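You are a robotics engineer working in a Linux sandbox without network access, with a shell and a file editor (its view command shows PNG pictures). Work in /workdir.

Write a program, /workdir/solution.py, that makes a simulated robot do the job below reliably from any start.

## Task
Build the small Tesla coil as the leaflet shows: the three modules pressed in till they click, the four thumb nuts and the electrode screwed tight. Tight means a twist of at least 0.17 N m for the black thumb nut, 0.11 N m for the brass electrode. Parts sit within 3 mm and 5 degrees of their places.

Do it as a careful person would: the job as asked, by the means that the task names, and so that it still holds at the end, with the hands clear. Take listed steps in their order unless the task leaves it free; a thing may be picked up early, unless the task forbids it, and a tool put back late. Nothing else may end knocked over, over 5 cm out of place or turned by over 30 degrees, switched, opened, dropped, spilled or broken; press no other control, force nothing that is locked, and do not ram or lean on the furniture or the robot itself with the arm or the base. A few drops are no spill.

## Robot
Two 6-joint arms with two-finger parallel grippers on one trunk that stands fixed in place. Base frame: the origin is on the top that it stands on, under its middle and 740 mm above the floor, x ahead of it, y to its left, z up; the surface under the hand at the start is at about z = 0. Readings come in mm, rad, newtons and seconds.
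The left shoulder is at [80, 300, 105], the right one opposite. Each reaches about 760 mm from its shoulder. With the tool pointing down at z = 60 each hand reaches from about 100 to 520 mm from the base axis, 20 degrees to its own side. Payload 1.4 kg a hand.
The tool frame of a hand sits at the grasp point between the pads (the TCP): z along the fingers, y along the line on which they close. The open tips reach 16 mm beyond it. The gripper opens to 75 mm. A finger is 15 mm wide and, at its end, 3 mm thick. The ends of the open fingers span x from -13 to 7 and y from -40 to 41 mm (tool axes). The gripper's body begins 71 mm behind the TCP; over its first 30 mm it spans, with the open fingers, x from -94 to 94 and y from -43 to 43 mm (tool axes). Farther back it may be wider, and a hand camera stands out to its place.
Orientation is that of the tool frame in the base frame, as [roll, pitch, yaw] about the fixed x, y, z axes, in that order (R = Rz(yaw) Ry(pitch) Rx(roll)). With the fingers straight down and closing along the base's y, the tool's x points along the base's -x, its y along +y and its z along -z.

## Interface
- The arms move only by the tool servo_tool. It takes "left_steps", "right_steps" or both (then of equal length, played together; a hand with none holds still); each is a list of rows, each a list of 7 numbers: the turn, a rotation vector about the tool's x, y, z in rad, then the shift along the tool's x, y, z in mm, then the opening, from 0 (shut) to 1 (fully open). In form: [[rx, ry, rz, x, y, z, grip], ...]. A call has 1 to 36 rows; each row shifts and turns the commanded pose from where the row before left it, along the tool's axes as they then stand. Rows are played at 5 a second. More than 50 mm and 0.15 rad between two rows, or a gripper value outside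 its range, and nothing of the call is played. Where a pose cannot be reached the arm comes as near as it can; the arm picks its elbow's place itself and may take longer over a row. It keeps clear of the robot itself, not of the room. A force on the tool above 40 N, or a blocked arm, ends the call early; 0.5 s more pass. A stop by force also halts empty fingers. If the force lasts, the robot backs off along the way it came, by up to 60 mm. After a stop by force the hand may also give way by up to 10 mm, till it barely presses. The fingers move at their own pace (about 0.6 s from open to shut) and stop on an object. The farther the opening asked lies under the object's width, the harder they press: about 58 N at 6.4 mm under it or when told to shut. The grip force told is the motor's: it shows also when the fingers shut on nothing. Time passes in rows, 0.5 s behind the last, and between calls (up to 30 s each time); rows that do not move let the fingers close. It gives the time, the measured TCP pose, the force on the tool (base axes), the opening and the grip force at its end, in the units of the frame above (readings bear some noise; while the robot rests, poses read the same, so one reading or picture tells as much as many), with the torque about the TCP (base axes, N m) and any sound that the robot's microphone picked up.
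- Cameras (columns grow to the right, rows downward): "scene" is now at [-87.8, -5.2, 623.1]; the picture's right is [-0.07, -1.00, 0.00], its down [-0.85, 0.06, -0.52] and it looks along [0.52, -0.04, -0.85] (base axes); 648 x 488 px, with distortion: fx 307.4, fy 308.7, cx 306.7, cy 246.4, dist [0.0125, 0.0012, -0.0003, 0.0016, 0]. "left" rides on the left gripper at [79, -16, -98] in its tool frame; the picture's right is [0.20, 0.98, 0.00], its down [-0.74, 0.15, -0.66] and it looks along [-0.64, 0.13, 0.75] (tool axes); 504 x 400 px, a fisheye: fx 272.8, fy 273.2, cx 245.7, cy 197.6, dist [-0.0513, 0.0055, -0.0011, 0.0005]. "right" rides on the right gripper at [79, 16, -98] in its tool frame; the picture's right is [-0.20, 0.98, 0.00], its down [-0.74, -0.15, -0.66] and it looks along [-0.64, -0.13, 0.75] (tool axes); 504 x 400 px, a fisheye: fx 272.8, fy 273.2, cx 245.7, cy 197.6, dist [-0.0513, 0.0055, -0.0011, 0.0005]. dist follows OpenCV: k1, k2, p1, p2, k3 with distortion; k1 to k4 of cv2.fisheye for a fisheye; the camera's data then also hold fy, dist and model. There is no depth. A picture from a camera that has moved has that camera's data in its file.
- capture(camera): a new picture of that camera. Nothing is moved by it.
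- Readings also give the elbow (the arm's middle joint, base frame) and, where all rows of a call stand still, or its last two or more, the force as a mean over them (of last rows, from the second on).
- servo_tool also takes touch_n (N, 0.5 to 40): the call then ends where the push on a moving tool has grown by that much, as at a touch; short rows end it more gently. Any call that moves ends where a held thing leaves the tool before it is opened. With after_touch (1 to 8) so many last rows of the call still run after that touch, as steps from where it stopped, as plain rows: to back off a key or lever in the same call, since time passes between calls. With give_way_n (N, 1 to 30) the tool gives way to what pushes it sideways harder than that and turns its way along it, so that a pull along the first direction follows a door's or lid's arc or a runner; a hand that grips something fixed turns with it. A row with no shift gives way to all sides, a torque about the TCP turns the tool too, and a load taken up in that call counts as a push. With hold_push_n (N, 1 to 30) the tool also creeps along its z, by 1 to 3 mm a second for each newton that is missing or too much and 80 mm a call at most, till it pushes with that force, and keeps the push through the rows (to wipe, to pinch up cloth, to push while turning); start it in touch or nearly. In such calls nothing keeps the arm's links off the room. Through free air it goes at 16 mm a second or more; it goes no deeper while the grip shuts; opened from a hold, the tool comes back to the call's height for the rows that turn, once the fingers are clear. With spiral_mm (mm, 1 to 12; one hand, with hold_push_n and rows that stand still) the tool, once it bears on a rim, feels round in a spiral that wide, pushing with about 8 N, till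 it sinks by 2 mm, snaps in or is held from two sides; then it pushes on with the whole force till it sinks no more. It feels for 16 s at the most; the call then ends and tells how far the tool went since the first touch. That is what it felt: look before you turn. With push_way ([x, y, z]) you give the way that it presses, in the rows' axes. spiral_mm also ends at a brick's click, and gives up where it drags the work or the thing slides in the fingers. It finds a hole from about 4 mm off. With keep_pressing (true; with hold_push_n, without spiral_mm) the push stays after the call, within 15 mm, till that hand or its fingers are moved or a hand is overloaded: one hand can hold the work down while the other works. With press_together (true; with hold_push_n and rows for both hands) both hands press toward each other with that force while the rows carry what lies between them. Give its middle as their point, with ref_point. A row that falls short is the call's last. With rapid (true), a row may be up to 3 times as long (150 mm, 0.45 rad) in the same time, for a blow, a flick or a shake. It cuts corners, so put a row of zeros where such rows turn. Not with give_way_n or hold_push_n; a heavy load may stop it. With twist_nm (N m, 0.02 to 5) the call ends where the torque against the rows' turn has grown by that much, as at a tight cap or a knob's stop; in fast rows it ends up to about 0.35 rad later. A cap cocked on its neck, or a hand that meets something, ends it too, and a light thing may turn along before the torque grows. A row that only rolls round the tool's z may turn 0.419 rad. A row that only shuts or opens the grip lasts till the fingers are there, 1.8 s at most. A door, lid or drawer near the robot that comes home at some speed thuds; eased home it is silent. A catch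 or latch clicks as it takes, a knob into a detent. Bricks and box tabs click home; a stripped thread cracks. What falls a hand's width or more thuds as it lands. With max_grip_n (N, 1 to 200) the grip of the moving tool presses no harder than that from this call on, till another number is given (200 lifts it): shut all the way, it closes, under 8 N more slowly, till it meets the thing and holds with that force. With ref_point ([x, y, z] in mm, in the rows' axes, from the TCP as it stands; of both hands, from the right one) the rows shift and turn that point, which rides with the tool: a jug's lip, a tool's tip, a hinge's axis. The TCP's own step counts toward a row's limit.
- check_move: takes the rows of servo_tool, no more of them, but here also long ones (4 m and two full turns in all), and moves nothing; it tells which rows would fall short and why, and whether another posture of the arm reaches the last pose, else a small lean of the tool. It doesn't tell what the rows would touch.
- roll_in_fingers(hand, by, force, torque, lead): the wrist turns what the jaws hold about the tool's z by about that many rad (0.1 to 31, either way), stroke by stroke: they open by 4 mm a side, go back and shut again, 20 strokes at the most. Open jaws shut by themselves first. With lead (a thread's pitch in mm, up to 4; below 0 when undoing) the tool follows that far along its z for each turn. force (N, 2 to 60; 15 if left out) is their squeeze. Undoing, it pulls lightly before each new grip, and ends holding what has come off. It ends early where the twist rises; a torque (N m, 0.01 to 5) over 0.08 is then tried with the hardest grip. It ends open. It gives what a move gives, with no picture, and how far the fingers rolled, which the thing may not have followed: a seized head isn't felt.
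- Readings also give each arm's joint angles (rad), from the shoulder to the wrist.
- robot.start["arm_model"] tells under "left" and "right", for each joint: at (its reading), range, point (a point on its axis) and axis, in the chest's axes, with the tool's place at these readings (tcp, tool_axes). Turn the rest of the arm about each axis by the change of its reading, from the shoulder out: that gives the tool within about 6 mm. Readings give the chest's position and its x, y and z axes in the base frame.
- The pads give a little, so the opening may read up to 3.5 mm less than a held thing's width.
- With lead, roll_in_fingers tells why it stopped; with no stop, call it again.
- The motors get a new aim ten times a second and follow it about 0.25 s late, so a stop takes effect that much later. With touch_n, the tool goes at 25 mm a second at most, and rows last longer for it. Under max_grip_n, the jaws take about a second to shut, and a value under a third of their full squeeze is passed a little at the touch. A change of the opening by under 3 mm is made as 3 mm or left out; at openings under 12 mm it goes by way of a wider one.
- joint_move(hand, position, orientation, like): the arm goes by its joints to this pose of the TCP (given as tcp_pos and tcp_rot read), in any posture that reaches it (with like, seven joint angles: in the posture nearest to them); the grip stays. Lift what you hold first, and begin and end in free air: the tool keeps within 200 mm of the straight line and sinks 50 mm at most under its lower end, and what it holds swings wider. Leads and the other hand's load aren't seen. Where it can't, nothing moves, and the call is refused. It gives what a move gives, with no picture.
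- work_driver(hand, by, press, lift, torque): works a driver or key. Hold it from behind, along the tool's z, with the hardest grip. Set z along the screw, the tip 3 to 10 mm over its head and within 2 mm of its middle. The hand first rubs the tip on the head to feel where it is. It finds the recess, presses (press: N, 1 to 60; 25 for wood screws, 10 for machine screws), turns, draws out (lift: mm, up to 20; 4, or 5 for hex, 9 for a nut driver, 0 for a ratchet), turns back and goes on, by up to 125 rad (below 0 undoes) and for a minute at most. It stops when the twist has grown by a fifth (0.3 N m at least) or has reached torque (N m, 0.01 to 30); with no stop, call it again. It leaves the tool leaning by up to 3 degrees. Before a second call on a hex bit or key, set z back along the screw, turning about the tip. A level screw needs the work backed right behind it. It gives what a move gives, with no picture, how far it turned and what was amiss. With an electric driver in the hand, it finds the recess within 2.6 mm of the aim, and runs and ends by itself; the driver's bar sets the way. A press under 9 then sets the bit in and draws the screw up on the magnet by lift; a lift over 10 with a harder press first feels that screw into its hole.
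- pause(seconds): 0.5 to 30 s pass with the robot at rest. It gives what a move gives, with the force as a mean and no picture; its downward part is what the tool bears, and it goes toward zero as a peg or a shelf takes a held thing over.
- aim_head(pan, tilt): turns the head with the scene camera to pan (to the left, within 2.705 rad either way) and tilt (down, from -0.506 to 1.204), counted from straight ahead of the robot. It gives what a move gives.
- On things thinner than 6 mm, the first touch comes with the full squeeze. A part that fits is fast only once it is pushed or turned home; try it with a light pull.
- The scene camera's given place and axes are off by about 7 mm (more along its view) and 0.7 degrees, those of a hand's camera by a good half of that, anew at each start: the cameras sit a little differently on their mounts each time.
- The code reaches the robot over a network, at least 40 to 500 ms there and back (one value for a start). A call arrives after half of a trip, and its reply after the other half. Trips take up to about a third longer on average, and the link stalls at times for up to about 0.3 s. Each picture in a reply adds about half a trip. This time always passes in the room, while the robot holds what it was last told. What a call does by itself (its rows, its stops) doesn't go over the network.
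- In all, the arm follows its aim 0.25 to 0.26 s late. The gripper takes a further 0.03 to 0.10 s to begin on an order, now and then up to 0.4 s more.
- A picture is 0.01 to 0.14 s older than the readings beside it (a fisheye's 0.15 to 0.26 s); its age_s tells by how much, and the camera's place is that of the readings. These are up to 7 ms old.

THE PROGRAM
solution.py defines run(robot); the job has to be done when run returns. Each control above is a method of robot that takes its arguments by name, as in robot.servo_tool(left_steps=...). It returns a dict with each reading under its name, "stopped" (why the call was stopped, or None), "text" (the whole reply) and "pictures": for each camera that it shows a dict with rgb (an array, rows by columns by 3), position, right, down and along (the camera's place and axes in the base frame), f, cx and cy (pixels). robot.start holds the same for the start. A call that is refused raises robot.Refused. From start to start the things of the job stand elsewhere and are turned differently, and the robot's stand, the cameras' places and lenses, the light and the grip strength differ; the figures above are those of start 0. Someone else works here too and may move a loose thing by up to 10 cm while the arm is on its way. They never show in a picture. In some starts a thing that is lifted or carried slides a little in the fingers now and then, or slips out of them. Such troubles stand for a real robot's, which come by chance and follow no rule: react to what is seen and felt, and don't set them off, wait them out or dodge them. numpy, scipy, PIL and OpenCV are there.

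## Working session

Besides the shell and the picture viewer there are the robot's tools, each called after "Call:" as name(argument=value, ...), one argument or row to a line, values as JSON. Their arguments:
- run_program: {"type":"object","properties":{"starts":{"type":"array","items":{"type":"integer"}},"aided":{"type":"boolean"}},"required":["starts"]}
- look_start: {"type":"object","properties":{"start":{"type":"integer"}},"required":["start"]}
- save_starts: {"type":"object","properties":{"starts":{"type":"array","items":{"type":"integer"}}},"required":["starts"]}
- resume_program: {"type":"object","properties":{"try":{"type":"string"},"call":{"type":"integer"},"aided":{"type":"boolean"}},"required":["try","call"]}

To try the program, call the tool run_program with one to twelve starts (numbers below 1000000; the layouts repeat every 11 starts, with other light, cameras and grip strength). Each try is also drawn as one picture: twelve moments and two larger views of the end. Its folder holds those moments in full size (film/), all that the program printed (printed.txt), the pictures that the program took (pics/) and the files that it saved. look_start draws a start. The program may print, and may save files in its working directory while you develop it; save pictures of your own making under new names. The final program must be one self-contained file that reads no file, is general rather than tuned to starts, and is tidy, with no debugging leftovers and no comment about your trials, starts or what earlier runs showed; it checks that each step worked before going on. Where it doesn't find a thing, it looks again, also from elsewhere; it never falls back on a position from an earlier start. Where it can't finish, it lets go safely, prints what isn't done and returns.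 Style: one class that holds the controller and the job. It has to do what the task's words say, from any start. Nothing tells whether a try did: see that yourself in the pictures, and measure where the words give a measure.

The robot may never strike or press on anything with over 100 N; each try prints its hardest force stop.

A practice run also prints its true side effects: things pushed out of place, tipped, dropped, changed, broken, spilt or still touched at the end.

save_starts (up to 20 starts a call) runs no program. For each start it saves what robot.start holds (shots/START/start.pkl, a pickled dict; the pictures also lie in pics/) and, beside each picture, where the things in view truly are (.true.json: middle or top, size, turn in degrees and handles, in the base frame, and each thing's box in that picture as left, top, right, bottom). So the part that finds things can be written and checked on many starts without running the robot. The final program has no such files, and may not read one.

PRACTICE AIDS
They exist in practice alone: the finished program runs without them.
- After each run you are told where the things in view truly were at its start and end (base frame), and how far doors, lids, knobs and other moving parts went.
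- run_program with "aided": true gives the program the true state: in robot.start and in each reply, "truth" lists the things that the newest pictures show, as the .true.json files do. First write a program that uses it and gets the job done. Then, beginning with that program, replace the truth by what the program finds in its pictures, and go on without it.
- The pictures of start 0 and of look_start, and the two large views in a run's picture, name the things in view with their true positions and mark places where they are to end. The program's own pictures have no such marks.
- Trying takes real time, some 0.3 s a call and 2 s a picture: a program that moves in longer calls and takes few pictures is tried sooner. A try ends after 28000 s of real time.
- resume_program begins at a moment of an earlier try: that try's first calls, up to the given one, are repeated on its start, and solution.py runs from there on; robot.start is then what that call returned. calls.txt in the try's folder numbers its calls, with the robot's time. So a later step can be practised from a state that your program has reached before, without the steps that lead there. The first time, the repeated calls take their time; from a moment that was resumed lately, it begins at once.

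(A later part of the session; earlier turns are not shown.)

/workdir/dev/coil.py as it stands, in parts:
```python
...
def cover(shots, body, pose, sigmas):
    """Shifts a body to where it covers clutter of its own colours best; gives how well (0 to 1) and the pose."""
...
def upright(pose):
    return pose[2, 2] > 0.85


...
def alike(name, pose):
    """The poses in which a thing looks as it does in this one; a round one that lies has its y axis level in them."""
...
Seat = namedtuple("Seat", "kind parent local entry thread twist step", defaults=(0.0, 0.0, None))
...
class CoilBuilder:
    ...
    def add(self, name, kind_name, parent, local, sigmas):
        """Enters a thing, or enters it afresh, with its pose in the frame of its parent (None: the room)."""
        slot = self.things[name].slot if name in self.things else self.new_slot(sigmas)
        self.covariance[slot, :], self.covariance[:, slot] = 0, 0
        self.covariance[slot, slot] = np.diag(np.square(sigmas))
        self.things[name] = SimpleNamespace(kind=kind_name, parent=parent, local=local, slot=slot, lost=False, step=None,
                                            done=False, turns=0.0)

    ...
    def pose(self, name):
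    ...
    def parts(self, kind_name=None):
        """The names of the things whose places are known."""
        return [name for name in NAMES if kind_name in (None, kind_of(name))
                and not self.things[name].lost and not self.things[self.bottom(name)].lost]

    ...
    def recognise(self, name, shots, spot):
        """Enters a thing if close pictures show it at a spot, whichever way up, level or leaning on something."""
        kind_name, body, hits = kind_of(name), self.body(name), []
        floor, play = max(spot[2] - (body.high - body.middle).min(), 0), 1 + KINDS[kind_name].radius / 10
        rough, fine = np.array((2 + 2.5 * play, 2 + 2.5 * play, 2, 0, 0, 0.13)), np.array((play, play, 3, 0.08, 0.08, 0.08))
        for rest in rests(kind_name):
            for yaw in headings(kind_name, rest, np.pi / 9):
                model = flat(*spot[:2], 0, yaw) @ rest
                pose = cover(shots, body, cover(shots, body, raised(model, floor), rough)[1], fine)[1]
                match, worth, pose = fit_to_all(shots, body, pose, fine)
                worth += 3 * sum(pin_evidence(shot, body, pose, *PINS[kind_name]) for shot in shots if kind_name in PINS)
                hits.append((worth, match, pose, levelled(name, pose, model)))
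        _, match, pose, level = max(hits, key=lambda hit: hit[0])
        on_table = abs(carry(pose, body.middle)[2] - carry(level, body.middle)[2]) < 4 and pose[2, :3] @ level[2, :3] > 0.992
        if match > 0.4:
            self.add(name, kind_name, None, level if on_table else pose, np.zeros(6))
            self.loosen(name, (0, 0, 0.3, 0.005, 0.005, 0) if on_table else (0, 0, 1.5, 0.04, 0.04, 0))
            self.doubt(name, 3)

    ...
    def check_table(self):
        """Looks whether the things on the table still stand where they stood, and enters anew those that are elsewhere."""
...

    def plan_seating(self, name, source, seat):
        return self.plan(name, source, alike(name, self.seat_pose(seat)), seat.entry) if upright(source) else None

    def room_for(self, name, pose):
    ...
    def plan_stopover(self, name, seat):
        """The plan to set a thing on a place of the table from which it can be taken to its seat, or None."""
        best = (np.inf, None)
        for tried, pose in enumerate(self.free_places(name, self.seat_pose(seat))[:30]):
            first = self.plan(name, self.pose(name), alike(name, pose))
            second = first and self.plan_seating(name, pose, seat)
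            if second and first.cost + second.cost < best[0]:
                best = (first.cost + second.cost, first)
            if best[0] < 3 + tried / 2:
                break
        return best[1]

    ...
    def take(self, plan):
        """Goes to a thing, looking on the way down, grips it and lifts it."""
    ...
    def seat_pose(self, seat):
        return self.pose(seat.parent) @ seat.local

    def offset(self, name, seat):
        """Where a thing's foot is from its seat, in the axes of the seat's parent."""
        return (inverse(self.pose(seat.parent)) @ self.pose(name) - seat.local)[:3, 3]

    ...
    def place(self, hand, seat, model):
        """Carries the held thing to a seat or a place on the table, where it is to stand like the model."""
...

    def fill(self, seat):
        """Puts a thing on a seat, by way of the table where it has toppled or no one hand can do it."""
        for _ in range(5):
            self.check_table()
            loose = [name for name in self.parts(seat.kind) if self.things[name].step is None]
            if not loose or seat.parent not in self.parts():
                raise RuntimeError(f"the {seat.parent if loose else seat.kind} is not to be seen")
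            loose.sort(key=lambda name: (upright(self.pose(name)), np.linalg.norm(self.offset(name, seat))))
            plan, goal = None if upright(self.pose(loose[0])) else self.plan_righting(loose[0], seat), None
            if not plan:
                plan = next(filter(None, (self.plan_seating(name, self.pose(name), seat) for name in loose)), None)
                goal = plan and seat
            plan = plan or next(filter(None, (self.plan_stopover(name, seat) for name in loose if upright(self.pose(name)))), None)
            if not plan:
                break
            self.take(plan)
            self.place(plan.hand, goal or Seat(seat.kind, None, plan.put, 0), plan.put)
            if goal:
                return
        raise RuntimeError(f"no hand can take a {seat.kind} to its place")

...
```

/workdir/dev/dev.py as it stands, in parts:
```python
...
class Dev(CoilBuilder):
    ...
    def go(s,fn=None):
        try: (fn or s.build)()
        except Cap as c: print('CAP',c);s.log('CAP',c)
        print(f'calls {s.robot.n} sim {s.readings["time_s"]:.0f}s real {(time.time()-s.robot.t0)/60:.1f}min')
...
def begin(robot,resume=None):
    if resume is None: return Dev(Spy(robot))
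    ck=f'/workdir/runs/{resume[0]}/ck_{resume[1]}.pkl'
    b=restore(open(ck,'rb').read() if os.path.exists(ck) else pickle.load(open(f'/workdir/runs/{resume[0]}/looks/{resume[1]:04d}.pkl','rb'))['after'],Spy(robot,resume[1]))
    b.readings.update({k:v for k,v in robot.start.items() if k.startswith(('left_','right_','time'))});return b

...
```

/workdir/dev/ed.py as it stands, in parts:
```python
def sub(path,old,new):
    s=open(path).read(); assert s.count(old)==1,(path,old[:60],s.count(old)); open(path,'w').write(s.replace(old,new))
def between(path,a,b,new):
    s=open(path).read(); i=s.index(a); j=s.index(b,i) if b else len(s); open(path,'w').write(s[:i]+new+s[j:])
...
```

```bash
cd /workdir; cat dev/dev.py; cat dev/par.sh; cat dev/lg.sh; cat dev/ed.py; cat dev/build.py; nproc
```

```text
"""Development wrapper: logging, overlays, checkpoints."""
import sys,os,pickle,time,copy,traceback
sys.path.insert(0,'/workdir/dev')
import coil
from coil import *
from tdet import overlay,NM
np.set_printoptions(precision=1,suppress=True,linewidth=200)
def f(v,d=1): return '['+' '.join(f'{x:.{d}f}' for x in v)+']'
def g6(s): return f(s[:3])+f(np.degrees(s[3:]))
class Cap(BaseException): pass
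class Spy:
    calls,minutes=1200,80
    def __init__(s,robot,n=0): s.r=robot;s.n=n;s.start=robot.start;s.Refused=robot.Refused;s.pic=None;s.truth=None;s.t0=time.time()
    def __getattr__(s,k):
        fn=getattr(s.r,k)
        def call(**a):
            if s.n>s.calls or time.time()-s.t0>60*s.minutes: raise Cap('cap')
            s.n+=1;r=fn(**a)
            if k=='capture': s.pic=r['pictures'][a['camera']];s.truth=r.get('truth')
            return r
        return call
class Dev(CoilBuilder):
    most_setbacks=7
    def log(s,*a):
        with open('log.txt','a') as o: print(f'#{s.robot.n} t{s.readings["time_s"]:.0f}',*a,file=o)
    def command(s,control,**a):
        hs=[h for h in HANDS if h+'_steps' in a or a.get('hand')==h];before={h:s.reading(h) for h in hs}
        try: return super().command(control,**a)
        finally:
          r=s.robot.last if hasattr(type(s.robot),'last') else s.readings
          for h in hs:
            want=before[h]
            for row in a.get(h+'_steps',[]): want=want@frame(row[3:6],row[:3])
            opts={k:v for k,v in a.items() if 'steps' not in k and k not in('push_way','hand')}
            odd=[k for k in r if not k.startswith(('left_','right_')) and k not in('text','pictures','truth','time_s','chest position','chest axes','head pan, tilt','arm_model')]
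            extra={k[-22:]:(r[k][:110] if isinstance(r[k],str) else r[k]) for k in odd if not k.startswith('stopped in') and 'joints allow' not in k and r[k] is not None}
            s.log(control[:5],h[0],len(a.get(h+'_steps',[])),opts or '','d',g6(gap(s.reading(h),before[h])),'miss',f(gap(s.reading(h),want)[:3]),'F',f(r[h+'_force'],0),'M',f(r[h+'_moment'],2),'w',r[h+'_width'],'g',r[h+'_grasp_force'],extra or '')
          s.readings={k:v for k,v in s.readings.items() if k not in odd}
    def capture(s,camera):
        v=super().capture(camera);s.cur=(v,camera);s.sights=[];s.before=s.state()
        return v
    def state(s):
        d={k:v for k,v in s.__dict__.items() if k not in('robot','cur','before','sights')}
        d['readings']={k:v for k,v in d['readings'].items() if k not in('pictures','text','truth')}
        d['arms']={h:SimpleNamespace(**{k:v for k,v in a.__dict__.items() if k not in('slope','key','pose','fingers','bulk')}) for h,a in d['arms'].items()}
        return pickle.dumps(d)
    def fit(s,view,camera,name,*a):
        t=super().fit(view,camera,name,*a)
        if t is not None: s.sights.append(f"{name[:3]}{name[-1] if name[-1].isdigit() else ''}{'~W' if a else ''}{'' if t.good else '!NO'} m{t.match:.2f} f{t.fill:.2f} n{t.count:.0f} s{t.strain:.1f} {f(t.step[:3])}{f(np.degrees(t.step[3:])) if len(s.sights)<4 else ''}")
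        return t
    def keep(s,names=()):
        v,cam=s.cur;os.makedirs('looks',exist_ok=True)
        pickle.dump(dict(state=s.before,pic=s.robot.pic,cam=cam,names=names,after=s.state(),truth=s.robot.truth),open(f'looks/{s.robot.n:04d}.pkl','wb'))
        s.log('LOOK',cam,*names,':',' | '.join(s.sights))
    def study(s,view,camera,*names):
        r=super().study(view,camera,*names);s.keep(names);return r
    def check_table(s):
        super().check_table();s.sights=[x for x in s.sights if 'NO' in x];s.keep()
    def search_missing(s,view,camera):
        m=s.missing();r=super().search_missing(view,camera)
        if m: s.sights=[];s.keep();s.log('SEARCH missing',s.missing(),'found',[(n,f(s.pose(n)[:3,3],0)) for n in m if n not in s.missing()] if len(m)<5 else '')
    def plan(s,*a,**k):
        t=time.time();p=super().plan(*a,**k)
        s.log('PLAN',a[0],p and (p.hand,f'{p.cost:.1f}','lean',round(np.degrees(np.arccos(-p.grip.tool[2,2]))),'w',p.grip.width,f(np.degrees(s.angles(p.hand,p.take@p.grip.tool)),0),f(np.degrees(s.angles(p.hand,p.put@p.grip.tool)),0)),f'{time.time()-t:.1f}s');return p
    def report(s,text):
        s.log(text);print(f'#{s.robot.n}',text)
        if text.startswith('Setback'):
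            s.most_setbacks-=1
            if s.most_setbacks<0: raise Cap('setbacks')
    def lower(s,hand,seat):
        n=s.arms[hand].held;o=f(s.offset(n,seat));r=super().lower(hand,seat);s.log('LOWER',n,o,'->',f(s.offset(n,seat)),'tilt',f(np.degrees(turn_of(inverse(s.seat_pose(seat))@spun_like(n,s.pose(n),s.seat_pose(seat))))),r);return r
    def plan_strokes(s,*a):
        p=super().plan_strokes(*a);s.log('STROKES',a[0],p.hand,'lean',round(np.degrees(np.arccos(-p.grip.tool[2,2]))),f(np.degrees(p.spins[[0,-1]]),0));return p
    def done(s,what,seat):
        n=s.on_seat(seat);tr=''
        if n and s.robot.truth: tr=sorted(truth(s,kind_of(n)),key=lambda t:np.linalg.norm(t[0][:2]-s.pose(n)[:2,3]))[:1]
        s.checkpoint(f"{what} {seat.step} {n} {f(s.offset(n,seat))} real {(time.time()-s.robot.t0)/60:.1f}min {tr}")
    def fill(s,seat): super().fill(seat);s.done('fill',seat)
    def screw(s,seat): super().screw(seat);s.done('screw',seat)
    def checkpoint(s,tag):
        open(f'ck_{s.robot.n}.pkl','wb').write(s.state());s.log('=====',tag)
    def go(s,fn=None):
        try: (fn or s.build)()
        except Cap as c: print('CAP',c);s.log('CAP',c)
        print(f'calls {s.robot.n} sim {s.readings["time_s"]:.0f}s real {(time.time()-s.robot.t0)/60:.1f}min')
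def restore(data,robot=None):
    b=Dev.__new__(Dev);b.__dict__.update(pickle.loads(data));b.robot=robot;b.sights=[];b.most_setbacks=7
    b.__dict__.setdefault('barred',[]);b.__dict__.setdefault('inspected',[]);b.__dict__.setdefault('surveyed',True);filled=b.__dict__.pop('filled',{})
    for t in b.things.values(): t.__dict__.setdefault('step',None);t.__dict__.setdefault('done',False);t.__dict__.setdefault('turns',0.)
    for k,n in filled.items(): b.things[n].step=k;b.things[n].done=True
    for h,side in zip(HANDS,(1,-1)): b.arms[h].bulk=wrist_and_camera(side);b.arms[h].fingers=fingers(round(b.readings[h+'_width'],1));b.arms[h].__dict__.setdefault('outlooks',0);b.arms[h].__dict__.setdefault('held_width',18)
    return b
def begin(robot,resume=None):
    if resume is None: return Dev(Spy(robot))
    ck=f'/workdir/runs/{resume[0]}/ck_{resume[1]}.pkl'
    b=restore(open(ck,'rb').read() if os.path.exists(ck) else pickle.load(open(f'/workdir/runs/{resume[0]}/looks/{resume[1]:04d}.pkl','rb'))['after'],Spy(robot,resume[1]))
    b.readings.update({k:v for k,v in robot.start.items() if k.startswith(('left_','right_','time'))});return b

def truth(b,kind):
    return [(t['centre'],t.get('yaw'),{k:v for k,v in t.items() if k not in('name','centre','yaw','size','box')}) for t in b.robot.truth or [] if NM.get(t['name'])==kind]
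def tail(n=30,w=260):
    print(''.join(l[:w].rstrip()+'\n' for l in open('log.txt').readlines()[-n:]))
#!/bin/bash
# par.sh script N : runs script on even and odd starts in parallel
export OMP_NUM_THREADS=1 OPENBLAS_NUM_THREADS=1
cd /workdir; timeout 560 python3 $1 "range(0,$2,2)" > /tmp/m0 2>&1 & timeout 560 python3 $1 "range(1,$2,2)" > /tmp/m1 2>&1; wait; cut -c1-${3:-400} /tmp/m0 /tmp/m1
#!/bin/bash
# lg.sh RUN [pattern]: digest of a log
grep -E "${2:-PLAN|STROKES|LOWER|=====|Setback|Error}" /workdir/runs/$1*/log.txt -h | cut -c1-${3:-330}
def sub(path,old,new):
    s=open(path).read(); assert s.count(old)==1,(path,old[:60],s.count(old)); open(path,'w').write(s.replace(old,new))
def between(path,a,b,new):
    s=open(path).read(); i=s.index(a); j=s.index(b,i) if b else len(s); open(path,'w').write(s[:i]+new+s[j:])
A,B,C,D,E,F=[f'/workdir/dev/src/{n}.py' for n in 'a_vis b_parts c_filter d_motion e_job f_screw'.split()]
import glob
open('/workdir/dev/coil.py','w').write(''.join(open(f).read() for f in sorted(glob.glob('/workdir/dev/src/*.py'))))
2
```

```bash
cd /workdir; python3 - <<'E'
import sys; sys.path.insert(0,'dev')
from ed import *
sub(C,"        if match > 0.4:\n            self.add(name, kind_name, None, level if","        if match > 0.3 and match * cover(shots, body, pose, np.zeros(6))[0] > 0.17:\n            self.add(name, kind_name, None, level if")
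between(E,"    def fill(self, seat):",None,'''    def next_move(self, seat):
        """The plan that brings a thing nearer to a seat, and where it sets it down: on the seat, or on the table if
        it has toppled or no one hand can do it."""
        loose = [name for name in self.parts(seat.kind) if self.things[name].step is None]
        if not loose or seat.parent not in self.parts():
            raise RuntimeError(f"the {seat.parent if loose else seat.kind} is not to be seen")
        loose.sort(key=lambda name: np.linalg.norm(self.offset(name, seat)))
        standing = [name for name in loose if upright(self.pose(name))]
        toppled = [name for name in loose if name not in standing]
        for planner, names in ((self.plan_righting, toppled), (self.plan_seating, standing), (self.plan_stopover, standing)):
            for name in names:
                if plan := planner(name, seat):
                    return plan, seat if planner == self.plan_seating else Seat(seat.kind, None, plan.put, 0)
        raise RuntimeError(f"no hand can take a {seat.kind} to its place")

    def fill(self, seat):
        """Puts a thing on a seat."""
        for _ in range(5):
            self.check_table()
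            plan, goal = self.next_move(seat)
            self.take(plan)
            self.place(plan.hand, goal, plan.put)
            if goal is seat:
                return
        raise RuntimeError(f"the {seat.kind} does not get to its place")
''')
sub(E,'''    def plan_seating(self, name, source, seat):
        return self.plan(name, source, alike(name, self.seat_pose(seat)), seat.entry) if upright(source) else None
''','''    def plan_seating(self, name, seat, source=None):
        return self.plan(name, self.pose(name) if source is None else source, alike(name, self.seat_pose(seat)), seat.entry)
''')
sub(E,"self.plan_seating(name, pose, seat)","self.plan_seating(name, seat, pose)")
E
python3 dev/build.py; grep -n "plan_seating" dev/*.py | grep -v coil.py; cat dev/mock.py; time bash dev/par.sh dev/mock.py 11 300
```

```text
"""Flow test on the true layouts with an ideal robot and no pictures."""
import sys; sys.path.insert(0,'/workdir/dev')
from layouts import *
class Refused(Exception): pass
class Mock(CoilBuilder):
    def capture(s,c): s.n+=1;s.t+=1.3;s.pics+=1
    def study(s,v,c,*names): return {n:True for n in names}
    def check_table(s): s.capture(0)
    def search_missing(s,v,c): pass
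    def raise_hands(s): pass
    def place(s,h,seat,m): s.seat=seat;s.out.append(seat.kind[:3]+h[0].upper()+('' if seat.parent else '*'));super().place(h,seat,m)
    def take(s,p): s.w=p.grip.width;super().take(p)
    def steady(s,h,n): w=s.w;s.w=37.5;s.dump('steady',h,n);super().steady(h,n);s.w=w;s.out.append(f(np.degrees(s.angles(h)),0))
    def turn_tight(s,n,seat,p): s.w=p.grip.width;s.cur=(n,seat);s.out.append(f'{p.hand[0]}{np.degrees(p.spins[0]-p.spins[-1]):.0f}');super().turn_tight(n,seat,p)
    def report(s,t):
        s.out.append('\n   '+t)
        if t.startswith('Setback'):
            s.left-=1
            if s.left<0: raise Cap()
    def dump(s,tag,*a):
        d={k:v for k,v in s.__dict__.items() if k not in('robot',)};pickle.dump((d,a),open(f'/tmp/st/{s.k}_{s.n}_{tag}.pkl','wb'));s.out.append(f'<{s.k}_{s.n}_{tag}>')
    def travel(s,h,p):
        t=time.time()
        try: super().travel(h,p)
        except RuntimeError: s.dump('travel',h,p);raise
        if time.time()-t>4: s.out.append(f'(travel {time.time()-t:.0f}s)')
    def plan_stopover(s,n,seat):
        t=time.time();r=super().plan_stopover(n,seat)
        if not r: s.dump('plan',n,seat)
        if time.time()-t>4: s.out.append(f'(stop {time.time()-t:.0f}s)')
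        return r
    def plan_righting(s,n,seat):
        t=time.time();p=super().plan_righting(n,seat)
        if not p: s.dump('right',n,seat)
        else:
            L=lambda T:f'{np.degrees(np.arccos(-T[2,2]))*-np.sign(T[2,0]):.0f}'
            s.out.append(f'[{time.time()-t:.0f}s c{p.cost:.1f} w{p.grip.width:.0f} {L(p.take@p.grip.tool)}>{L(p.put@p.grip.tool)} z{p.put[2,2]:.0f}]')
        return p
    def servo(s,**a):
        s.n+=1;r={'stopped':None}
        for h in HANDS:
            rows=a.get(h+'_steps')
            if not rows: continue
            assert len(rows)<=36
            p=s.reading(h);k=3 if a.get('rapid') else 1;s.t+=0.9+0.2*len(rows)
            for row in rows:
                assert np.linalg.norm(row[3:6])<=50*k and np.linalg.norm(row[:3])<=0.15*k,row
                p=p@frame(row[3:6],row[:3])
                if joint_room(s.arms[h],arm_angles(s.arms[h],p))<-0.01: s.out.append(f'!LIM{np.argmin(np.minimum(s.arms[h].high-arm_angles(s.arms[h],p),arm_angles(s.arms[h],p)-s.arms[h].low))+1}:{sys._getframe(4).f_code.co_name}:{np.degrees(joint_room(s.arms[h],arm_angles(s.arms[h],p))):.0f}')
            if 'hold_push_n' in a:
                p=raised(p,-(s.offset(s.arms[h].held,s.seat)[2]-s.seat.thread));r['heard']='snap'
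            if 'twist_nm' in a and s.offset(*s.cur)[2]<=0.01: r['stopped']='torque'
            r[h+'_tcp_pos']=p[:3,3];r[h+'_tcp_rot']=Rotation.from_matrix(p[:3,:3]).as_euler('xyz');r[h+'_moment']=[0,0,0]
            r[h+'_width']=rows[-1][6]*75 or (s.readings[h+'_width'] if s.arms[h].held else s.w-1.5)
        return r
def mock(k):
    b=layout(k);b.__class__=Mock;b.n=b.t=b.pics=0;b.out=[];b.k=k;b.left=0;b.robot=SimpleNamespace(servo_tool=b.servo,Refused=Refused);return b
def load(name):
    d,a=pickle.load(open(f'/tmp/st/{name}.pkl','rb'));b=Mock.__new__(Mock);b.__dict__.update(d);b.robot=SimpleNamespace(servo_tool=b.servo,Refused=Refused);return b,a
def worst(b,h,a,top=3):
    arm=b.arms[h];t=arm_links(arm,a)[-1];col,up,fo,wr=b.arm_bodies(h,a);o=HANDS[h=='left']
    mv={'fingers':(fingers(round(b.readings[h+'_width'] if arm.held else max(arm.opening,b.readings[h+'_width']))),t),'bulk':(arm.bulk,t)}
    if arm.held: mv['load']=(b.body(arm.held),t@b.things[arm.held].local)
    R=[(round(distance_between(*m,*x,60),1),km,ko) for km,m in mv.items() for ko,x in(('col',col),('up',up))];mv.update(fore=fo,wrist=wr,upper=up)
    ob={k:(b.body(k),b.pose(k),0) for k in b.parts()+[o+' fingers'] if k!=arm.held};ob.update(mast=(MAST,np.eye(4),5),table=(TABLE_TOP,np.eye(4),0))
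    ob.update({'o'+k:(*x,20) for k,x in zip(('col','up','fore','wrist','bulk'),b.arm_bodies(o)+[(b.arms[o].bulk,b.pose(o))])})
    R+=[(round(distance_between(*m,*x[:2],80)-x[2],1),km,ko) for km,m in mv.items() for ko,x in ob.items()]
    return ' '.join(f'{d}:{a}/{c}' for d,a,c in sorted(R)[:top])
if __name__=='__main__':
  for k in eval(sys.argv[1]):
    b=mock(k);t=time.time()
    with suppress(Cap): b.build()
    print(k,f'calls {b.n} pics {b.pics} sim {b.t:.0f} cpu {time.time()-t:.0f}',' '.join(b.out),flush=True)
0 calls 536 pics 182 sim 1223 cpu 68 driL tanL briL insL insL insL insL decR nutL l225 nutL l240 nutL r240 nutL l240 priR secR (stop 4s) colR* colR torR eleR <0_483_steady> [41 -3 136 -31 -59 -10] l105 
   The coil is built.
2 calls 538 pics 176 sim 1225 cpu 54 driL tanR briR insR insL insR insL decR nutL r232 nutL r202 nutL r240 nutL l232 priR secR colR torR eleR <2_475_steady> [-72 8 133 -50 -38 -1] r82 
   The coil is built.
4 calls 526 pics 177 sim 1144 cpu 62 driL tanR briR insR insR insR insR decR nutR (travel 5s) r195 nutL r240 nutR r247 nutL r240 priR secR colR torR eleR <4_463_steady> [-56 16 115 -35 27 3] r82 
   The coil is built.
6 calls 548 pics 179 sim 1159 cpu 73 driR tanR briR insR (travel 4s) insR insR insR decR (travel 6s) nutR (travel 5s) r142 nutR r127 nutR r217 nutL r240 priR secR colR torR eleR <6_490_steady> [-56 22 107 -31 35 4] r90 
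   The coil is built.
8 calls 602 pics 187 sim 1267 cpu 55 driR tanR briL insR insR insR insL decR nutR r232 nutL r240 nutR r52 nutL r240 priR secR colR torR (travel 4s) eleR <8_539_steady> [-57 15 117 -34 33 4] r82 
   The coil is built.
10 calls 521 pics 174 sim 1204 cpu 72 driL tanR briL insL insL insL (travel 15s) insL decR nutL r225 nutL l232 (travel 4s) nutL r240 nutL l240 priR secR colR torR eleR <10_468_steady> [-40 4 129 -34 50 7] r105 
   The coil is built.
1 calls 588 pics 185 sim 1223 cpu 51 driR tanR briR insR insR insR insL decR nutR r225 nutL r240 nutR r60 nutL r247 priR secR colR torR eleR <1_525_steady> [-57 18 112 -33 35 4] r82 
   The coil is built.
3 calls 546 pics 179 sim 1163 cpu 62 driR tanR briR (travel 5s) insR insR insR insR decR nutR r97 nutR r240 nutR r247 nutL r232 priR secR colR torR eleR <3_488_steady> [-53 21 108 -33 28 3] r90 
   The coil is built.
5 calls 537 pics 177 sim 1183 cpu 57 driR tanR briR insR insL insL insL decR nutL r142 nutL l232 (travel 4s) nutL r247 nutL l232 priR secR colR torR eleR <5_479_steady> [-45 3 131 -36 42 5] r90 
   The coil is built.
7 calls 525 pics 176 sim 1172 cpu 46 driL tanL briL insL insL insL insL decL nutL l232 nutL l232 nutL l232 nutL l247 priR secL colL torR eleL <7_462_steady> [55 9 124 -37 -25 -3] l82 
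   The coil is built.
9 calls 531 pics 182 sim 1169 cpu 74 driL tanL briL insL insL insL insL decR nutL l225 nutL l240 nutL l240 nutL l240 priR secR (stop 19s) colR* colL torR eleR <9_478_steady> [40 -6 138 -32 -57 -9] l105 
   The coil is built.
real	6m24.144s
user	11m10.064s
sys	0m0.283s
```

```bash
cd /workdir; cp -r dev/src dev/src_old4; cat > solution.py <<'E'
import sys; sys.path.insert(0,'/workdir/dev')
from dev import *
def run(robot):
    begin(robot).go()
E
```

```text
(no output)
```

Call:
run_program(
  starts=[22,12,17,20],
)

```text
start 22: the program ran to its end; ended at 1364 s after 573 calls; force stops 0; side effects: none; picture: runs/030_start22/film.png
truly, at the start (base frame, mm): coil base middle [231.0, 28.0, 41.0], turned -75.0 degrees; white insulator middle [261.0, 266.0, 34.0], turned -89.0 degrees; white insulator middle [311.0, 266.0, 34.0], turned -89.0 degrees; white insulator middle [361.0, 267.0, 34.0], turned -89.0 degrees; white insulator middle [411.0, 267.0, 34.0], turned -89.0 degrees; brown deck plate middle [246.0, -190.0, 16.0], turned -87.0 degrees; red primary coil middle [283.0, -387.0, 17.0], turned -95.0 degrees; slim secondary coil middle [378.0, -109.0, 72.0], turned -95.0 degrees; brass collar middle [198.0, -369.0, 6.0], turned -61.0 degrees; small toroid middle [401.0, -234.0, 14.0], turned -86.0 degrees; finned bridge module middle [134.0, 184.0, 17.0], turned -102.0 degrees; yellow tank capacitor middle [258.0, 181.0, 17.0], turned -120.0 degrees; blue driver module middle [400.0, 182.0, 13.0], turned -101.0 degrees; black thumb nut middle [410.0, 369.0, 7.0], turned -144.0 degrees; black thumb nut middle [190.0, 240.0, 7.0], turned 148.0 degrees; black thumb nut middle [289.0, 337.0, 7.0], turned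 -163.0 degrees
truly, at the end (base frame, mm): coil base middle [231.0, 28.0, 41.0], turned -74.0 degrees; white insulator middle [194.0, -59.0, 38.0], turned -166.0 degrees; white insulator middle [154.0, 84.0, 38.0], turned -145.0 degrees; brown deck plate middle [230.0, 28.0, 77.0], turned -74.0 degrees; red primary coil middle [231.0, 28.0, 84.0], turned -5.0 degrees; slim secondary coil middle [231.0, 28.0, 145.0], turned -63.0 degrees; small toroid middle [230.0, 27.0, 206.0], turned -116.0 degrees; black thumb nut middle [154.0, 83.0, 73.0], turned 115.0 degrees; black thumb nut middle [308.0, -28.0, 73.0], turned -54.0 degrees; black thumb nut middle [268.0, 115.0, 73.0], turned 124.0 degrees; black thumb nut middle [194.0, -60.0, 73.0], turned -48.0 degrees; brass electrode middle [231.0, 28.0, 229.0], turned -115.0 degrees; insulator rack middle [336.0, 266.0, 11.0], turned -89.0 degrees
#60 Setback: the left hand cannot reach there.
#573 The coil is built.
calls 573 sim 1364s real 54.8min

start 12: the program ran to its end; ended at 1346 s after 670 calls; force stops 0; side effects: none; picture: runs/030_start12/film.png
truly, at the start (base frame, mm): coil base middle [253.0, -181.0, 41.0], turned -91.0 degrees; white insulator middle [257.0, 40.0, 34.0], turned -85.0 degrees; white insulator middle [307.0, 44.0, 34.0], turned -85.0 degrees; white insulator middle [357.0, 49.0, 34.0], turned -85.0 degrees; white insulator middle [407.0, 54.0, 34.0], turned -85.0 degrees; brown deck plate middle [260.0, -390.0, 16.0], turned -90.0 degrees; red primary coil middle [304.0, -563.0, 17.0], turned -62.0 degrees; slim secondary coil middle [420.0, -213.0, 72.0], turned -111.0 degrees; brass collar middle [139.0, -490.0, 6.0], turned -106.0 degrees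; small toroid middle [465.0, -326.0, 14.0], turned -53.0 degrees; finned bridge module middle [101.0, -78.0, 17.0], turned -71.0 degrees; yellow tank capacitor middle [260.0, -41.0, 17.0], turned -108.0 degrees; blue driver module middle [312.0, -24.0, 13.0], turned -78.0 degrees; black thumb nut middle [376.0, 184.0, 7.0], turned 172.0 degrees; black thumb nut middle [374.0, 111.0, 7.0], turned -162.0 degrees; black thumb nut middle [331.0, 161.0, 7.0], turned -175.0 degrees
truly, at the end (base frame, mm): coil base middle [254.0, -182.0, 41.0], turned -90.0 degrees; white insulator middle [312.0, -257.0, 38.0], turned -146.0 degrees; white insulator middle [313.0, -109.0, 38.0], turned -79.0 degrees; white insulator middle [194.0, -256.0, 38.0], turned -123.0 degrees; white insulator middle [196.0, -108.0, 38.0], turned -105.0 degrees; brown deck plate middle [253.0, -181.0, 77.0], turned -91.0 degrees; red primary coil middle [253.0, -181.0, 84.0], turned 11.0 degrees; slim secondary coil middle [253.0, -182.0, 145.0], turned -98.0 degrees; brass collar middle [252.0, -181.0, 199.0], turned 40.0 degrees; small toroid middle [253.0, -181.0, 206.0], turned 3.0 degrees; finned bridge module middle [270.0, -150.0, 35.0], turned -90.0 degrees; yellow tank capacitor middle [270.0, -216.0, 35.0], turned -91.0 degrees; blue driver module middle [220.0, -182.0, 31.0], turned -91.0 degrees; black thumb nut middle [195.0, -108.0, 73.0], turned 83.0 degrees; black thumb nut middle [313.0, -109.0, 73.0], turned 141.0 degrees; black thumb nut middle [194.0, -256.0, 73.0], turned 52.0 degrees
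#670 The coil is built.
calls 670 sim 1346s real 55.7min

start 17: the program ran to its end; ended at 1473 s after 616 calls; force stops 0; side effects: none; picture: runs/030_start17/film.png
truly, at the start (base frame, mm): coil base middle [272.0, -192.0, 41.0], turned -91.0 degrees; white insulator middle [228.0, 75.0, 34.0], turned -100.0 degrees; white insulator middle [277.0, 67.0, 34.0], turned -100.0 degrees; white insulator middle [326.0, 58.0, 34.0], turned -100.0 degrees; white insulator middle [375.0, 49.0, 34.0], turned -100.0 degrees; brown deck plate middle [231.0, -398.0, 16.0], turned -96.0 degrees; red primary coil middle [383.0, -525.0, 17.0], turned -123.0 degrees; slim secondary coil middle [386.0, -198.0, 72.0], turned -83.0 degrees; brass collar middle [185.0, -544.0, 6.0], turned -96.0 degrees; small toroid middle [501.0, -382.0, 14.0], turned -109.0 degrees; finned bridge module middle [223.0, -57.0, 17.0], turned -109.0 degrees; yellow tank capacitor middle [288.0, -41.0, 17.0], turned -87.0 degrees; blue driver module middle [329.0, -12.0, 13.0], turned -99.0 degrees; black thumb nut middle [262.0, 196.0, 7.0], turned -176.0 degrees; black thumb nut middle [328.0, 132.0, 7.0], turned 170.0 degrees; black thumb nut middle [131.0, 84.0, 7.0], turned -159.0 degrees
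truly, at the end (base frame, mm): coil base middle [274.0, -193.0, 41.0], turned -90.0 degrees; white insulator middle [215.0, -119.0, 38.0], turned -115.0 degrees; white insulator middle [214.0, -267.0, 38.0], turned -83.0 degrees; white insulator middle [333.0, -120.0, 38.0], turned 30.0 degrees; white insulator middle [333.0, -268.0, 38.0], turned -107.0 degrees; brown deck plate middle [274.0, -193.0, 77.0], turned -91.0 degrees; red primary coil middle [274.0, -192.0, 84.0], turned -64.0 degrees; slim secondary coil middle [274.0, -193.0, 145.0], turned -67.0 degrees; brass collar middle [274.0, -192.0, 199.0], turned -11.0 degrees; small toroid middle [273.0, -193.0, 206.0], turned -67.0 degrees; finned bridge module middle [290.0, -161.0, 35.0], turned -91.0 degrees; yellow tank capacitor middle [289.0, -227.0, 35.0], turned -90.0 degrees; blue driver module middle [240.0, -193.0, 31.0], turned -90.0 degrees; black thumb nut middle [215.0, -119.0, 73.0], turned 110.0 degrees; black thumb nut middle [333.0, -119.0, 73.0], turned 107.0 degrees; black thumb nut middle [332.0, -267.0, 73.0], turned 126.0 degrees
#194 Setback: the nut 4 has been moved.
#616 The coil is built.
calls 616 sim 1473s real 59.0min

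start 20: the program ran to its end; ended at 1308 s after 625 calls; force stops 0; side effects: none; picture: runs/030_start20/film.png
truly, at the start (base frame, mm): coil base middle [231.0, 26.0, 41.0], turned -77.0 degrees; white insulator middle [209.0, 260.0, 34.0], turned -90.0 degrees; white insulator middle [259.0, 260.0, 34.0], turned -90.0 degrees; white insulator middle [309.0, 261.0, 34.0], turned -90.0 degrees; white insulator middle [359.0, 261.0, 34.0], turned -90.0 degrees; brown deck plate middle [244.0, -196.0, 16.0], turned -91.0 degrees; red primary coil middle [306.0, -369.0, 17.0], turned -101.0 degrees; slim secondary coil middle [407.0, -92.0, 72.0], turned -92.0 degrees; brass collar middle [129.0, -248.0, 6.0], turned -110.0 degrees; small toroid middle [463.0, -248.0, 14.0], turned -91.0 degrees; finned bridge module middle [211.0, 176.0, 17.0], turned -82.0 degrees; yellow tank capacitor middle [410.0, 122.0, 17.0], turned -79.0 degrees; blue driver module middle [307.0, 187.0, 13.0], turned -116.0 degrees; black thumb nut middle [299.0, 394.0, 7.0], turned 168.0 degrees; black thumb nut middle [315.0, 333.0, 7.0], turned 177.0 degrees; black thumb nut middle [256.0, 325.0, 7.0], turned -157.0 degrees
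truly, at the end (base frame, mm): coil base middle [231.0, 25.0, 41.0], turned -78.0 degrees; white insulator middle [190.0, -60.0, 38.0], turned 173.0 degrees; white insulator middle [158.0, 86.0, 38.0], turned -148.0 degrees; brown deck plate middle [231.0, 25.0, 77.0], turned -78.0 degrees; red primary coil middle [231.0, 25.0, 84.0], turned -23.0 degrees; slim secondary coil middle [231.0, 25.0, 145.0], turned -61.0 degrees; small toroid middle [231.0, 25.0, 206.0], turned -12.0 degrees; black thumb nut middle [157.0, 85.0, 73.0], turned 56.0 degrees; black thumb nut middle [189.0, -60.0, 73.0], turned -1.0 degrees; black thumb nut middle [272.0, 110.0, 73.0], turned 120.0 degrees; black thumb nut middle [304.0, -34.0, 73.0], turned -166.0 degrees; brass electrode middle [231.0, 25.0, 229.0], turned -161.0 degrees; insulator rack middle [284.0, 261.0, 11.0], turned -89.0 degrees
#625 The coil is built.
calls 625 sim 1308s real 52.9min
```

View /workdir/runs/030_start22/film.png

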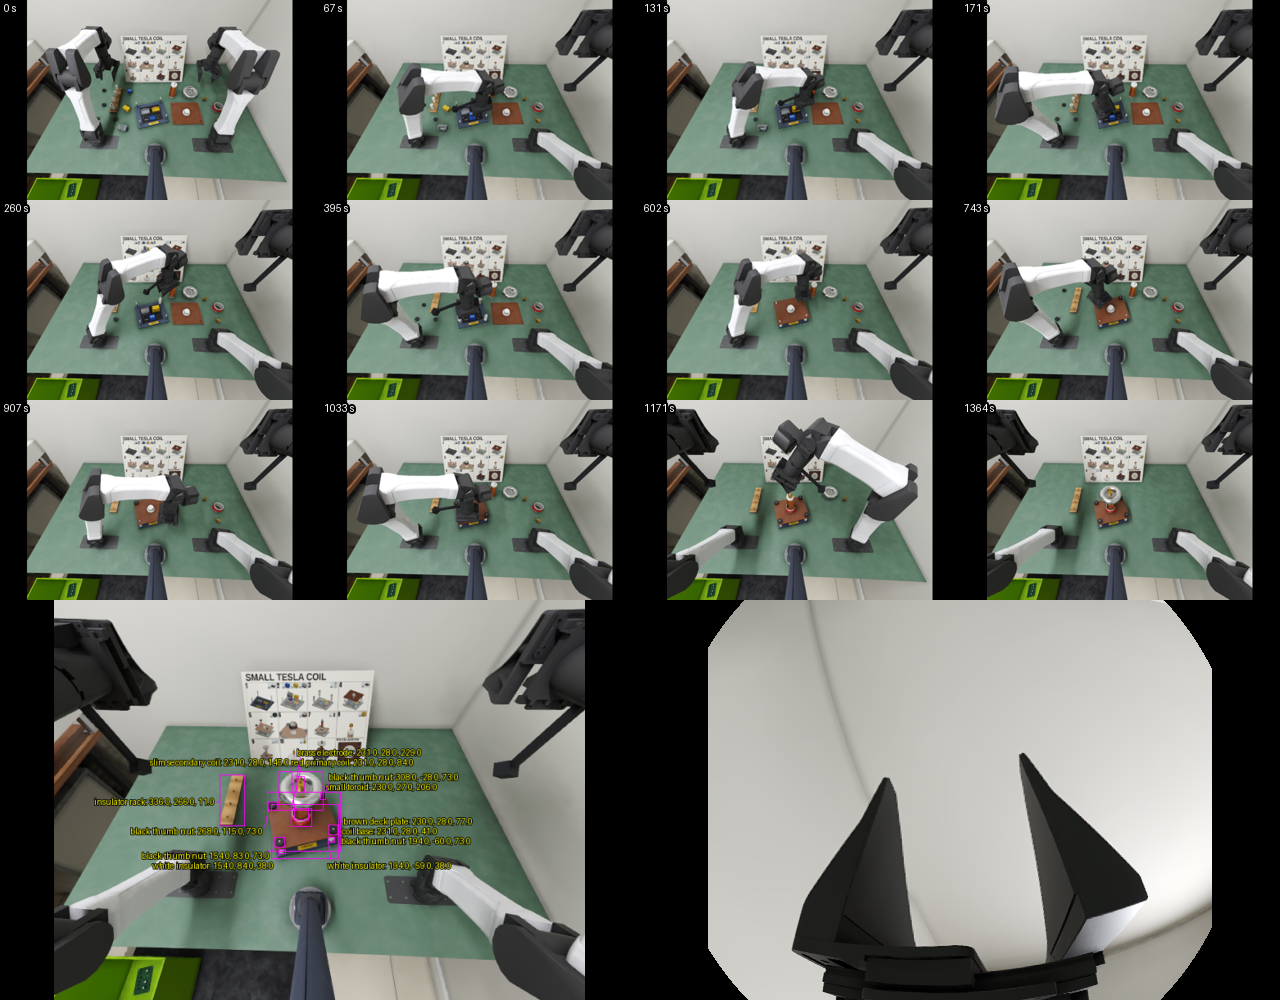

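```bash
cd /workdir; ls runs/030_start22; cat runs/030_start22/printed.txt | tail -20; for s in 22 12 17 20; do echo == $s; sh dev/lg.sh 030_start$s "LOWER|Setback|Error" 150; done
```

```text
calls.txt
ck_109.pkl
ck_131.pkl
ck_153.pkl
ck_175.pkl
ck_197.pkl
ck_217.pkl
ck_251.pkl
ck_271.pkl
ck_303.pkl
ck_328.pkl
ck_33.pkl
ck_361.pkl
ck_382.pkl
ck_412.pkl
ck_437.pkl
ck_458.pkl
ck_479.pkl
ck_499.pkl
ck_518.pkl
ck_54.pkl
ck_571.pkl
ck_83.pkl
film
film.png
log.txt
looks
pics
printed.txt
solution.py
#60 Setback: the left hand cannot reach there.
#573 The coil is built.
calls 573 sim 1364s real 54.8min
== 22
#31 t80 LOWER driver [-0.3 0.7 13.2] -> [0.9 0.1 -1.0] tilt [0.4 -0.3 0.3] True
#52 t131 LOWER tank [0.3 0.5 12.0] -> [0.2 1.5 -0.9] tilt [0.8 -0.3 -0.2] True
#60 t143 Setback: the left hand cannot reach there.
#81 t191 LOWER bridge [-0.4 0.2 12.2] -> [-0.4 -0.4 -0.8] tilt [0.9 0.1 0.1] True
#107 t257 LOWER insulator 2 [0.4 0.5 69.5] -> [-0.5 -0.8 0.5] tilt [1.6 1.0 -0.0] True
#129 t314 LOWER insulator 1 [0.1 0.5 70.2] -> [-2.7 -0.5 1.0] tilt [0.0 1.9 -0.0] True
#151 t372 LOWER insulator 3 [0.5 0.3 71.7] -> [-1.0 -1.2 1.2] tilt [1.7 -0.2 0.0] True
#173 t430 LOWER insulator 4 [-0.7 0.2 69.9] -> [-3.2 -0.9 2.2] tilt [1.5 1.6 -0.0] True
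#195 t473 LOWER deck [0.7 0.2 21.6] -> [0.5 -0.1 2.2] tilt [0.1 -0.1 0.2] True
#215 t519 LOWER nut 2 [0.6 -0.2 17.7] -> [-0.0 -0.1 6.4] tilt [-0.1 0.2 0.0] True
#269 t647 LOWER nut 3 [-0.1 0.4 17.3] -> [0.8 -0.2 5.9] tilt [-0.0 -0.2 -0.0] True
#326 t805 LOWER nut 1 [1.3 0.3 19.3] -> [0.1 -0.5 4.0] tilt [2.4 -0.2 -0.0] True
#380 t939 LOWER nut 4 [-0.5 0.4 16.4] -> [0.1 -0.1 7.3] tilt [-0.1 -0.5 -0.0] True
#435 t1094 LOWER primary [0.7 -0.7 28.8] -> [-1.6 -1.3 3.5] tilt [0.3 0.1 -0.0] True
#456 t1125 LOWER secondary [-0.7 -0.1 23.5] -> [0.0 0.8 3.4] tilt [0.0 -0.1 -0.0] True
#477 t1169 LOWER collar [-0.5 -0.7 26.3] -> [2.0 -0.6 0.0] tilt [-0.1 -0.1 -0.0] True
#497 t1204 LOWER toroid [0.7 -0.3 14.8] -> [2.1 -0.6 0.7] tilt [0.1 -0.6 -0.0] True
#516 t1234 LOWER electrode [-0.3 -0.6 13.0] -> [-1.1 -0.6 3.7] tilt [0.0 0.1 0.0] True
== 12
#29 t76 LOWER driver [-0.0 -0.9 13.4] -> [0.5 -0.2 -0.3] tilt [0.3 -0.5 -0.2] True
#50 t105 LOWER tank [0.3 -0.4 13.5] -> [0.2 -0.6 -0.8] tilt [0.5 -1.3 0.2] True
#72 t147 LOWER bridge [0.2 0.5 12.8] -> [0.1 0.2 -0.7] tilt [0.9 -0.8 0.5] True
#94 t205 LOWER insulator 1 [0.0 -0.3 70.4] -> [0.7 -2.9 0.2] tilt [-2.4 -2.4 -0.0] True
#118 t260 LOWER insulator 2 [-0.0 0.3 71.0] -> [0.2 -1.1 0.7] tilt [-0.3 -2.1 -0.0] True
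#142 t324 LOWER insulator 3 [0.6 0.5 70.5] -> [1.1 -2.3 1.4] tilt [-2.3 -1.7 0.0] True
#169 t386 LOWER insulator 4 [0.2 -0.0 69.6] -> [3.3 0.6 1.5] tilt [2.5 -3.9 0.0] True
#191 t422 LOWER deck [0.2 -0.1 22.6] -> [-1.7 -0.6 0.9] tilt [0.3 0.2 0.1] True
#212 t470 LOWER nut 1 [0.1 -0.6 17.2] -> [-1.0 1.2 4.1] tilt [0.3 -0.2 0.0] True
#267 t596 LOWER nut 2 [-0.3 -0.7 16.9] -> [-1.3 -1.5 6.9] tilt [0.1 0.3 -0.0] True
#323 t731 LOWER nut 3 [0.2 0.0 17.4] -> [-1.2 0.6 4.8] tilt [-0.3 -0.6 0.0] True
#475 t973 LOWER nut 4 [-0.7 -0.4 16.4] -> [-0.8 -0.1 7.5] tilt [0.0 0.2 -0.0] True
#530 t1111 LOWER primary [-0.3 -0.3 28.7] -> [-1.5 0.2 1.8] tilt [0.1 -0.0 0.0] True
#552 t1139 LOWER secondary [0.4 -0.3 22.6] -> [-1.0 1.4 0.2] tilt [0.5 0.1 0.0] True
#573 t1180 LOWER collar [0.1 0.6 26.5] -> [1.7 1.3 0.4] tilt [0.2 -0.0 0.0] True
#593 t1208 LOWER toroid [0.4 0.1 15.7] -> [2.1 1.5 0.8] tilt [0.2 -0.4 0.0] True
#612 t1239 LOWER electrode [-0.2 -0.4 12.1] -> [0.5 0.2 4.1] tilt [0.1 0.1 -0.0] True
== 17
#29 t86 LOWER driver [0.5 0.3 12.9] -> [0.4 -0.8 -1.7] tilt [-0.1 -0.8 0.2] True
#50 t125 LOWER tank [0.4 -0.3 13.0] -> [-0.5 -0.0 0.6] tilt [4.4 1.1 0.3] True
#72 t166 LOWER bridge [-0.1 -0.1 11.9] -> [-1.1 1.2 -0.6] tilt [4.4 -0.9 0.2] True
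#95 t233 LOWER insulator 4 [-0.6 0.5 70.0] -> [0.1 -0.3 0.4] tilt [-0.2 -2.2 -0.0] True
#120 t303 LOWER insulator 3 [-0.0 1.0 70.2] -> [1.2 -0.7 -0.5] tilt [-0.5 -3.7 -0.0] True
#144 t370 LOWER insulator 2 [0.4 -0.3 69.4] -> [-0.8 -3.6 1.1] tilt [-2.8 -0.4 -0.0] True
#169 t438 LOWER insulator 1 [-0.3 0.2 69.5] -> [0.4 -1.3 -0.1] tilt [-1.0 -1.8 -0.0] True
#189 t478 LOWER deck [-0.2 -0.1 22.1] -> [-1.1 -0.4 0.8] tilt [0.0 -0.1 -0.1] True
#194 t487 Setback: the nut 4 has been moved.
#211 t524 LOWER nut 2 [0.1 0.2 16.0] -> [-0.4 0.1 8.6] tilt [-0.0 0.3 0.0] True
#282 t688 LOWER nut 4 [-0.5 0.1 17.5] -> [0.0 -0.9 6.9] tilt [-0.2 -0.4 -0.0] True
#359 t860 LOWER nut 1 [-0.4 0.4 16.9] -> [-0.0 -1.3 6.9] tilt [-0.4 -0.0 0.0] True
#419 t1015 LOWER nut 3 [0.2 0.2 16.4] -> [-1.4 -1.3 7.4] tilt [0.0 -0.5 0.0] True
#477 t1179 LOWER primary [0.6 0.3 28.7] -> [-0.7 0.5 1.4] tilt [-0.1 -0.6 -0.0] True
#499 t1214 LOWER secondary [-0.5 -0.9 22.9] -> [-1.5 0.5 -0.3] tilt [0.2 0.2 -0.0] True
#522 t1277 LOWER collar [0.0 0.4 27.1] -> [7.8 -1.1 -1.6] tilt [-1.7 -5.2 -0.0] True
#542 t1314 LOWER toroid [0.1 -0.2 14.7] -> [0.6 -0.1 2.7] tilt [-0.1 -0.1 0.0] True
#560 t1349 LOWER electrode [0.1 0.1 13.1] -> [0.9 0.9 2.9] tilt [-0.0 -0.3 -0.0] True
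== 20
#32 t81 LOWER driver [0.3 -0.5 13.2] -> [-0.1 1.0 -0.2] tilt [-0.1 0.3 0.5] True
#57 t126 LOWER tank [-0.5 0.8 12.9] -> [-2.9 0.4 5.9] tilt [-0.6 -0.2 0.2] False
#71 t157 LOWER tank [-0.2 0.3 13.1] -> [-0.6 -0.4 3.8] tilt [-0.1 -0.3 -0.2] False
#81 t183 LOWER tank [-0.6 -0.3 13.5] -> [-2.8 -1.8 2.2] tilt [0.3 5.5 -0.0] True
#103 t214 LOWER bridge [-0.1 0.4 13.1] -> [0.7 -0.5 -0.2] tilt [0.7 -0.5 0.2] True
#127 t270 LOWER insulator 3 [-0.4 -0.3 71.2] -> [-1.4 -0.9 1.2] tilt [-1.2 1.6 0.0] True
#149 t323 LOWER insulator 2 [0.3 0.2 69.9] -> [-3.5 -1.0 1.9] tilt [-0.8 2.1 0.0] True
#171 t378 LOWER insulator 1 [-0.1 0.7 69.0] -> [0.7 -0.4 0.2] tilt [1.4 -0.5 -0.0] True
#197 t437 LOWER insulator 4 [-0.0 -0.8 69.3] -> [-2.7 -0.8 2.2] tilt [0.1 2.0 0.0] True
#218 t474 LOWER deck [1.0 -0.1 21.6] -> [1.2 0.3 2.5] tilt [0.2 -0.0 -0.2] True
#238 t513 LOWER nut 1 [0.5 -0.4 16.5] -> [-0.1 -0.6 7.0] tilt [-2.0 -1.0 -0.0] True
#294 t631 LOWER nut 2 [-0.4 0.2 17.0] -> [0.7 0.3 6.0] tilt [0.1 -0.0 0.0] True
#347 t753 LOWER nut 3 [0.1 -0.6 17.6] -> [0.1 -0.4 8.3] tilt [0.2 0.3 0.0] True
#407 t896 LOWER nut 4 [0.4 0.1 17.5] -> [1.0 -0.5 5.5] tilt [-0.2 -0.1 -0.0] True
#462 t1018 LOWER primary [-0.4 0.0 28.9] -> [-1.4 0.6 0.7] tilt [0.2 0.2 -0.0] True
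#484 t1046 LOWER secondary [-0.4 0.3 23.6] -> [0.2 1.1 0.5] tilt [0.3 0.3 -0.0] True
#503 t1084 LOWER collar [0.4 0.0 2.0] -> [-1.2 2.2 -1.3] tilt [-0.1 1.1 -0.0] True
#525 t1124 LOWER collar [-0.3 0.4 26.5] -> [-3.7 -2.0 -0.3] tilt [-0.8 0.0 0.0] True
#549 t1166 LOWER toroid [-0.2 -0.1 15.5] -> [5.5 -1.6 1.3] tilt [0.1 -1.7 0.0] True
#571 t1198 LOWER electrode [-0.5 -0.7 12.8] -> [-0.1 -0.4 4.2] tilt [0.1 -0.3 0.0] True
```

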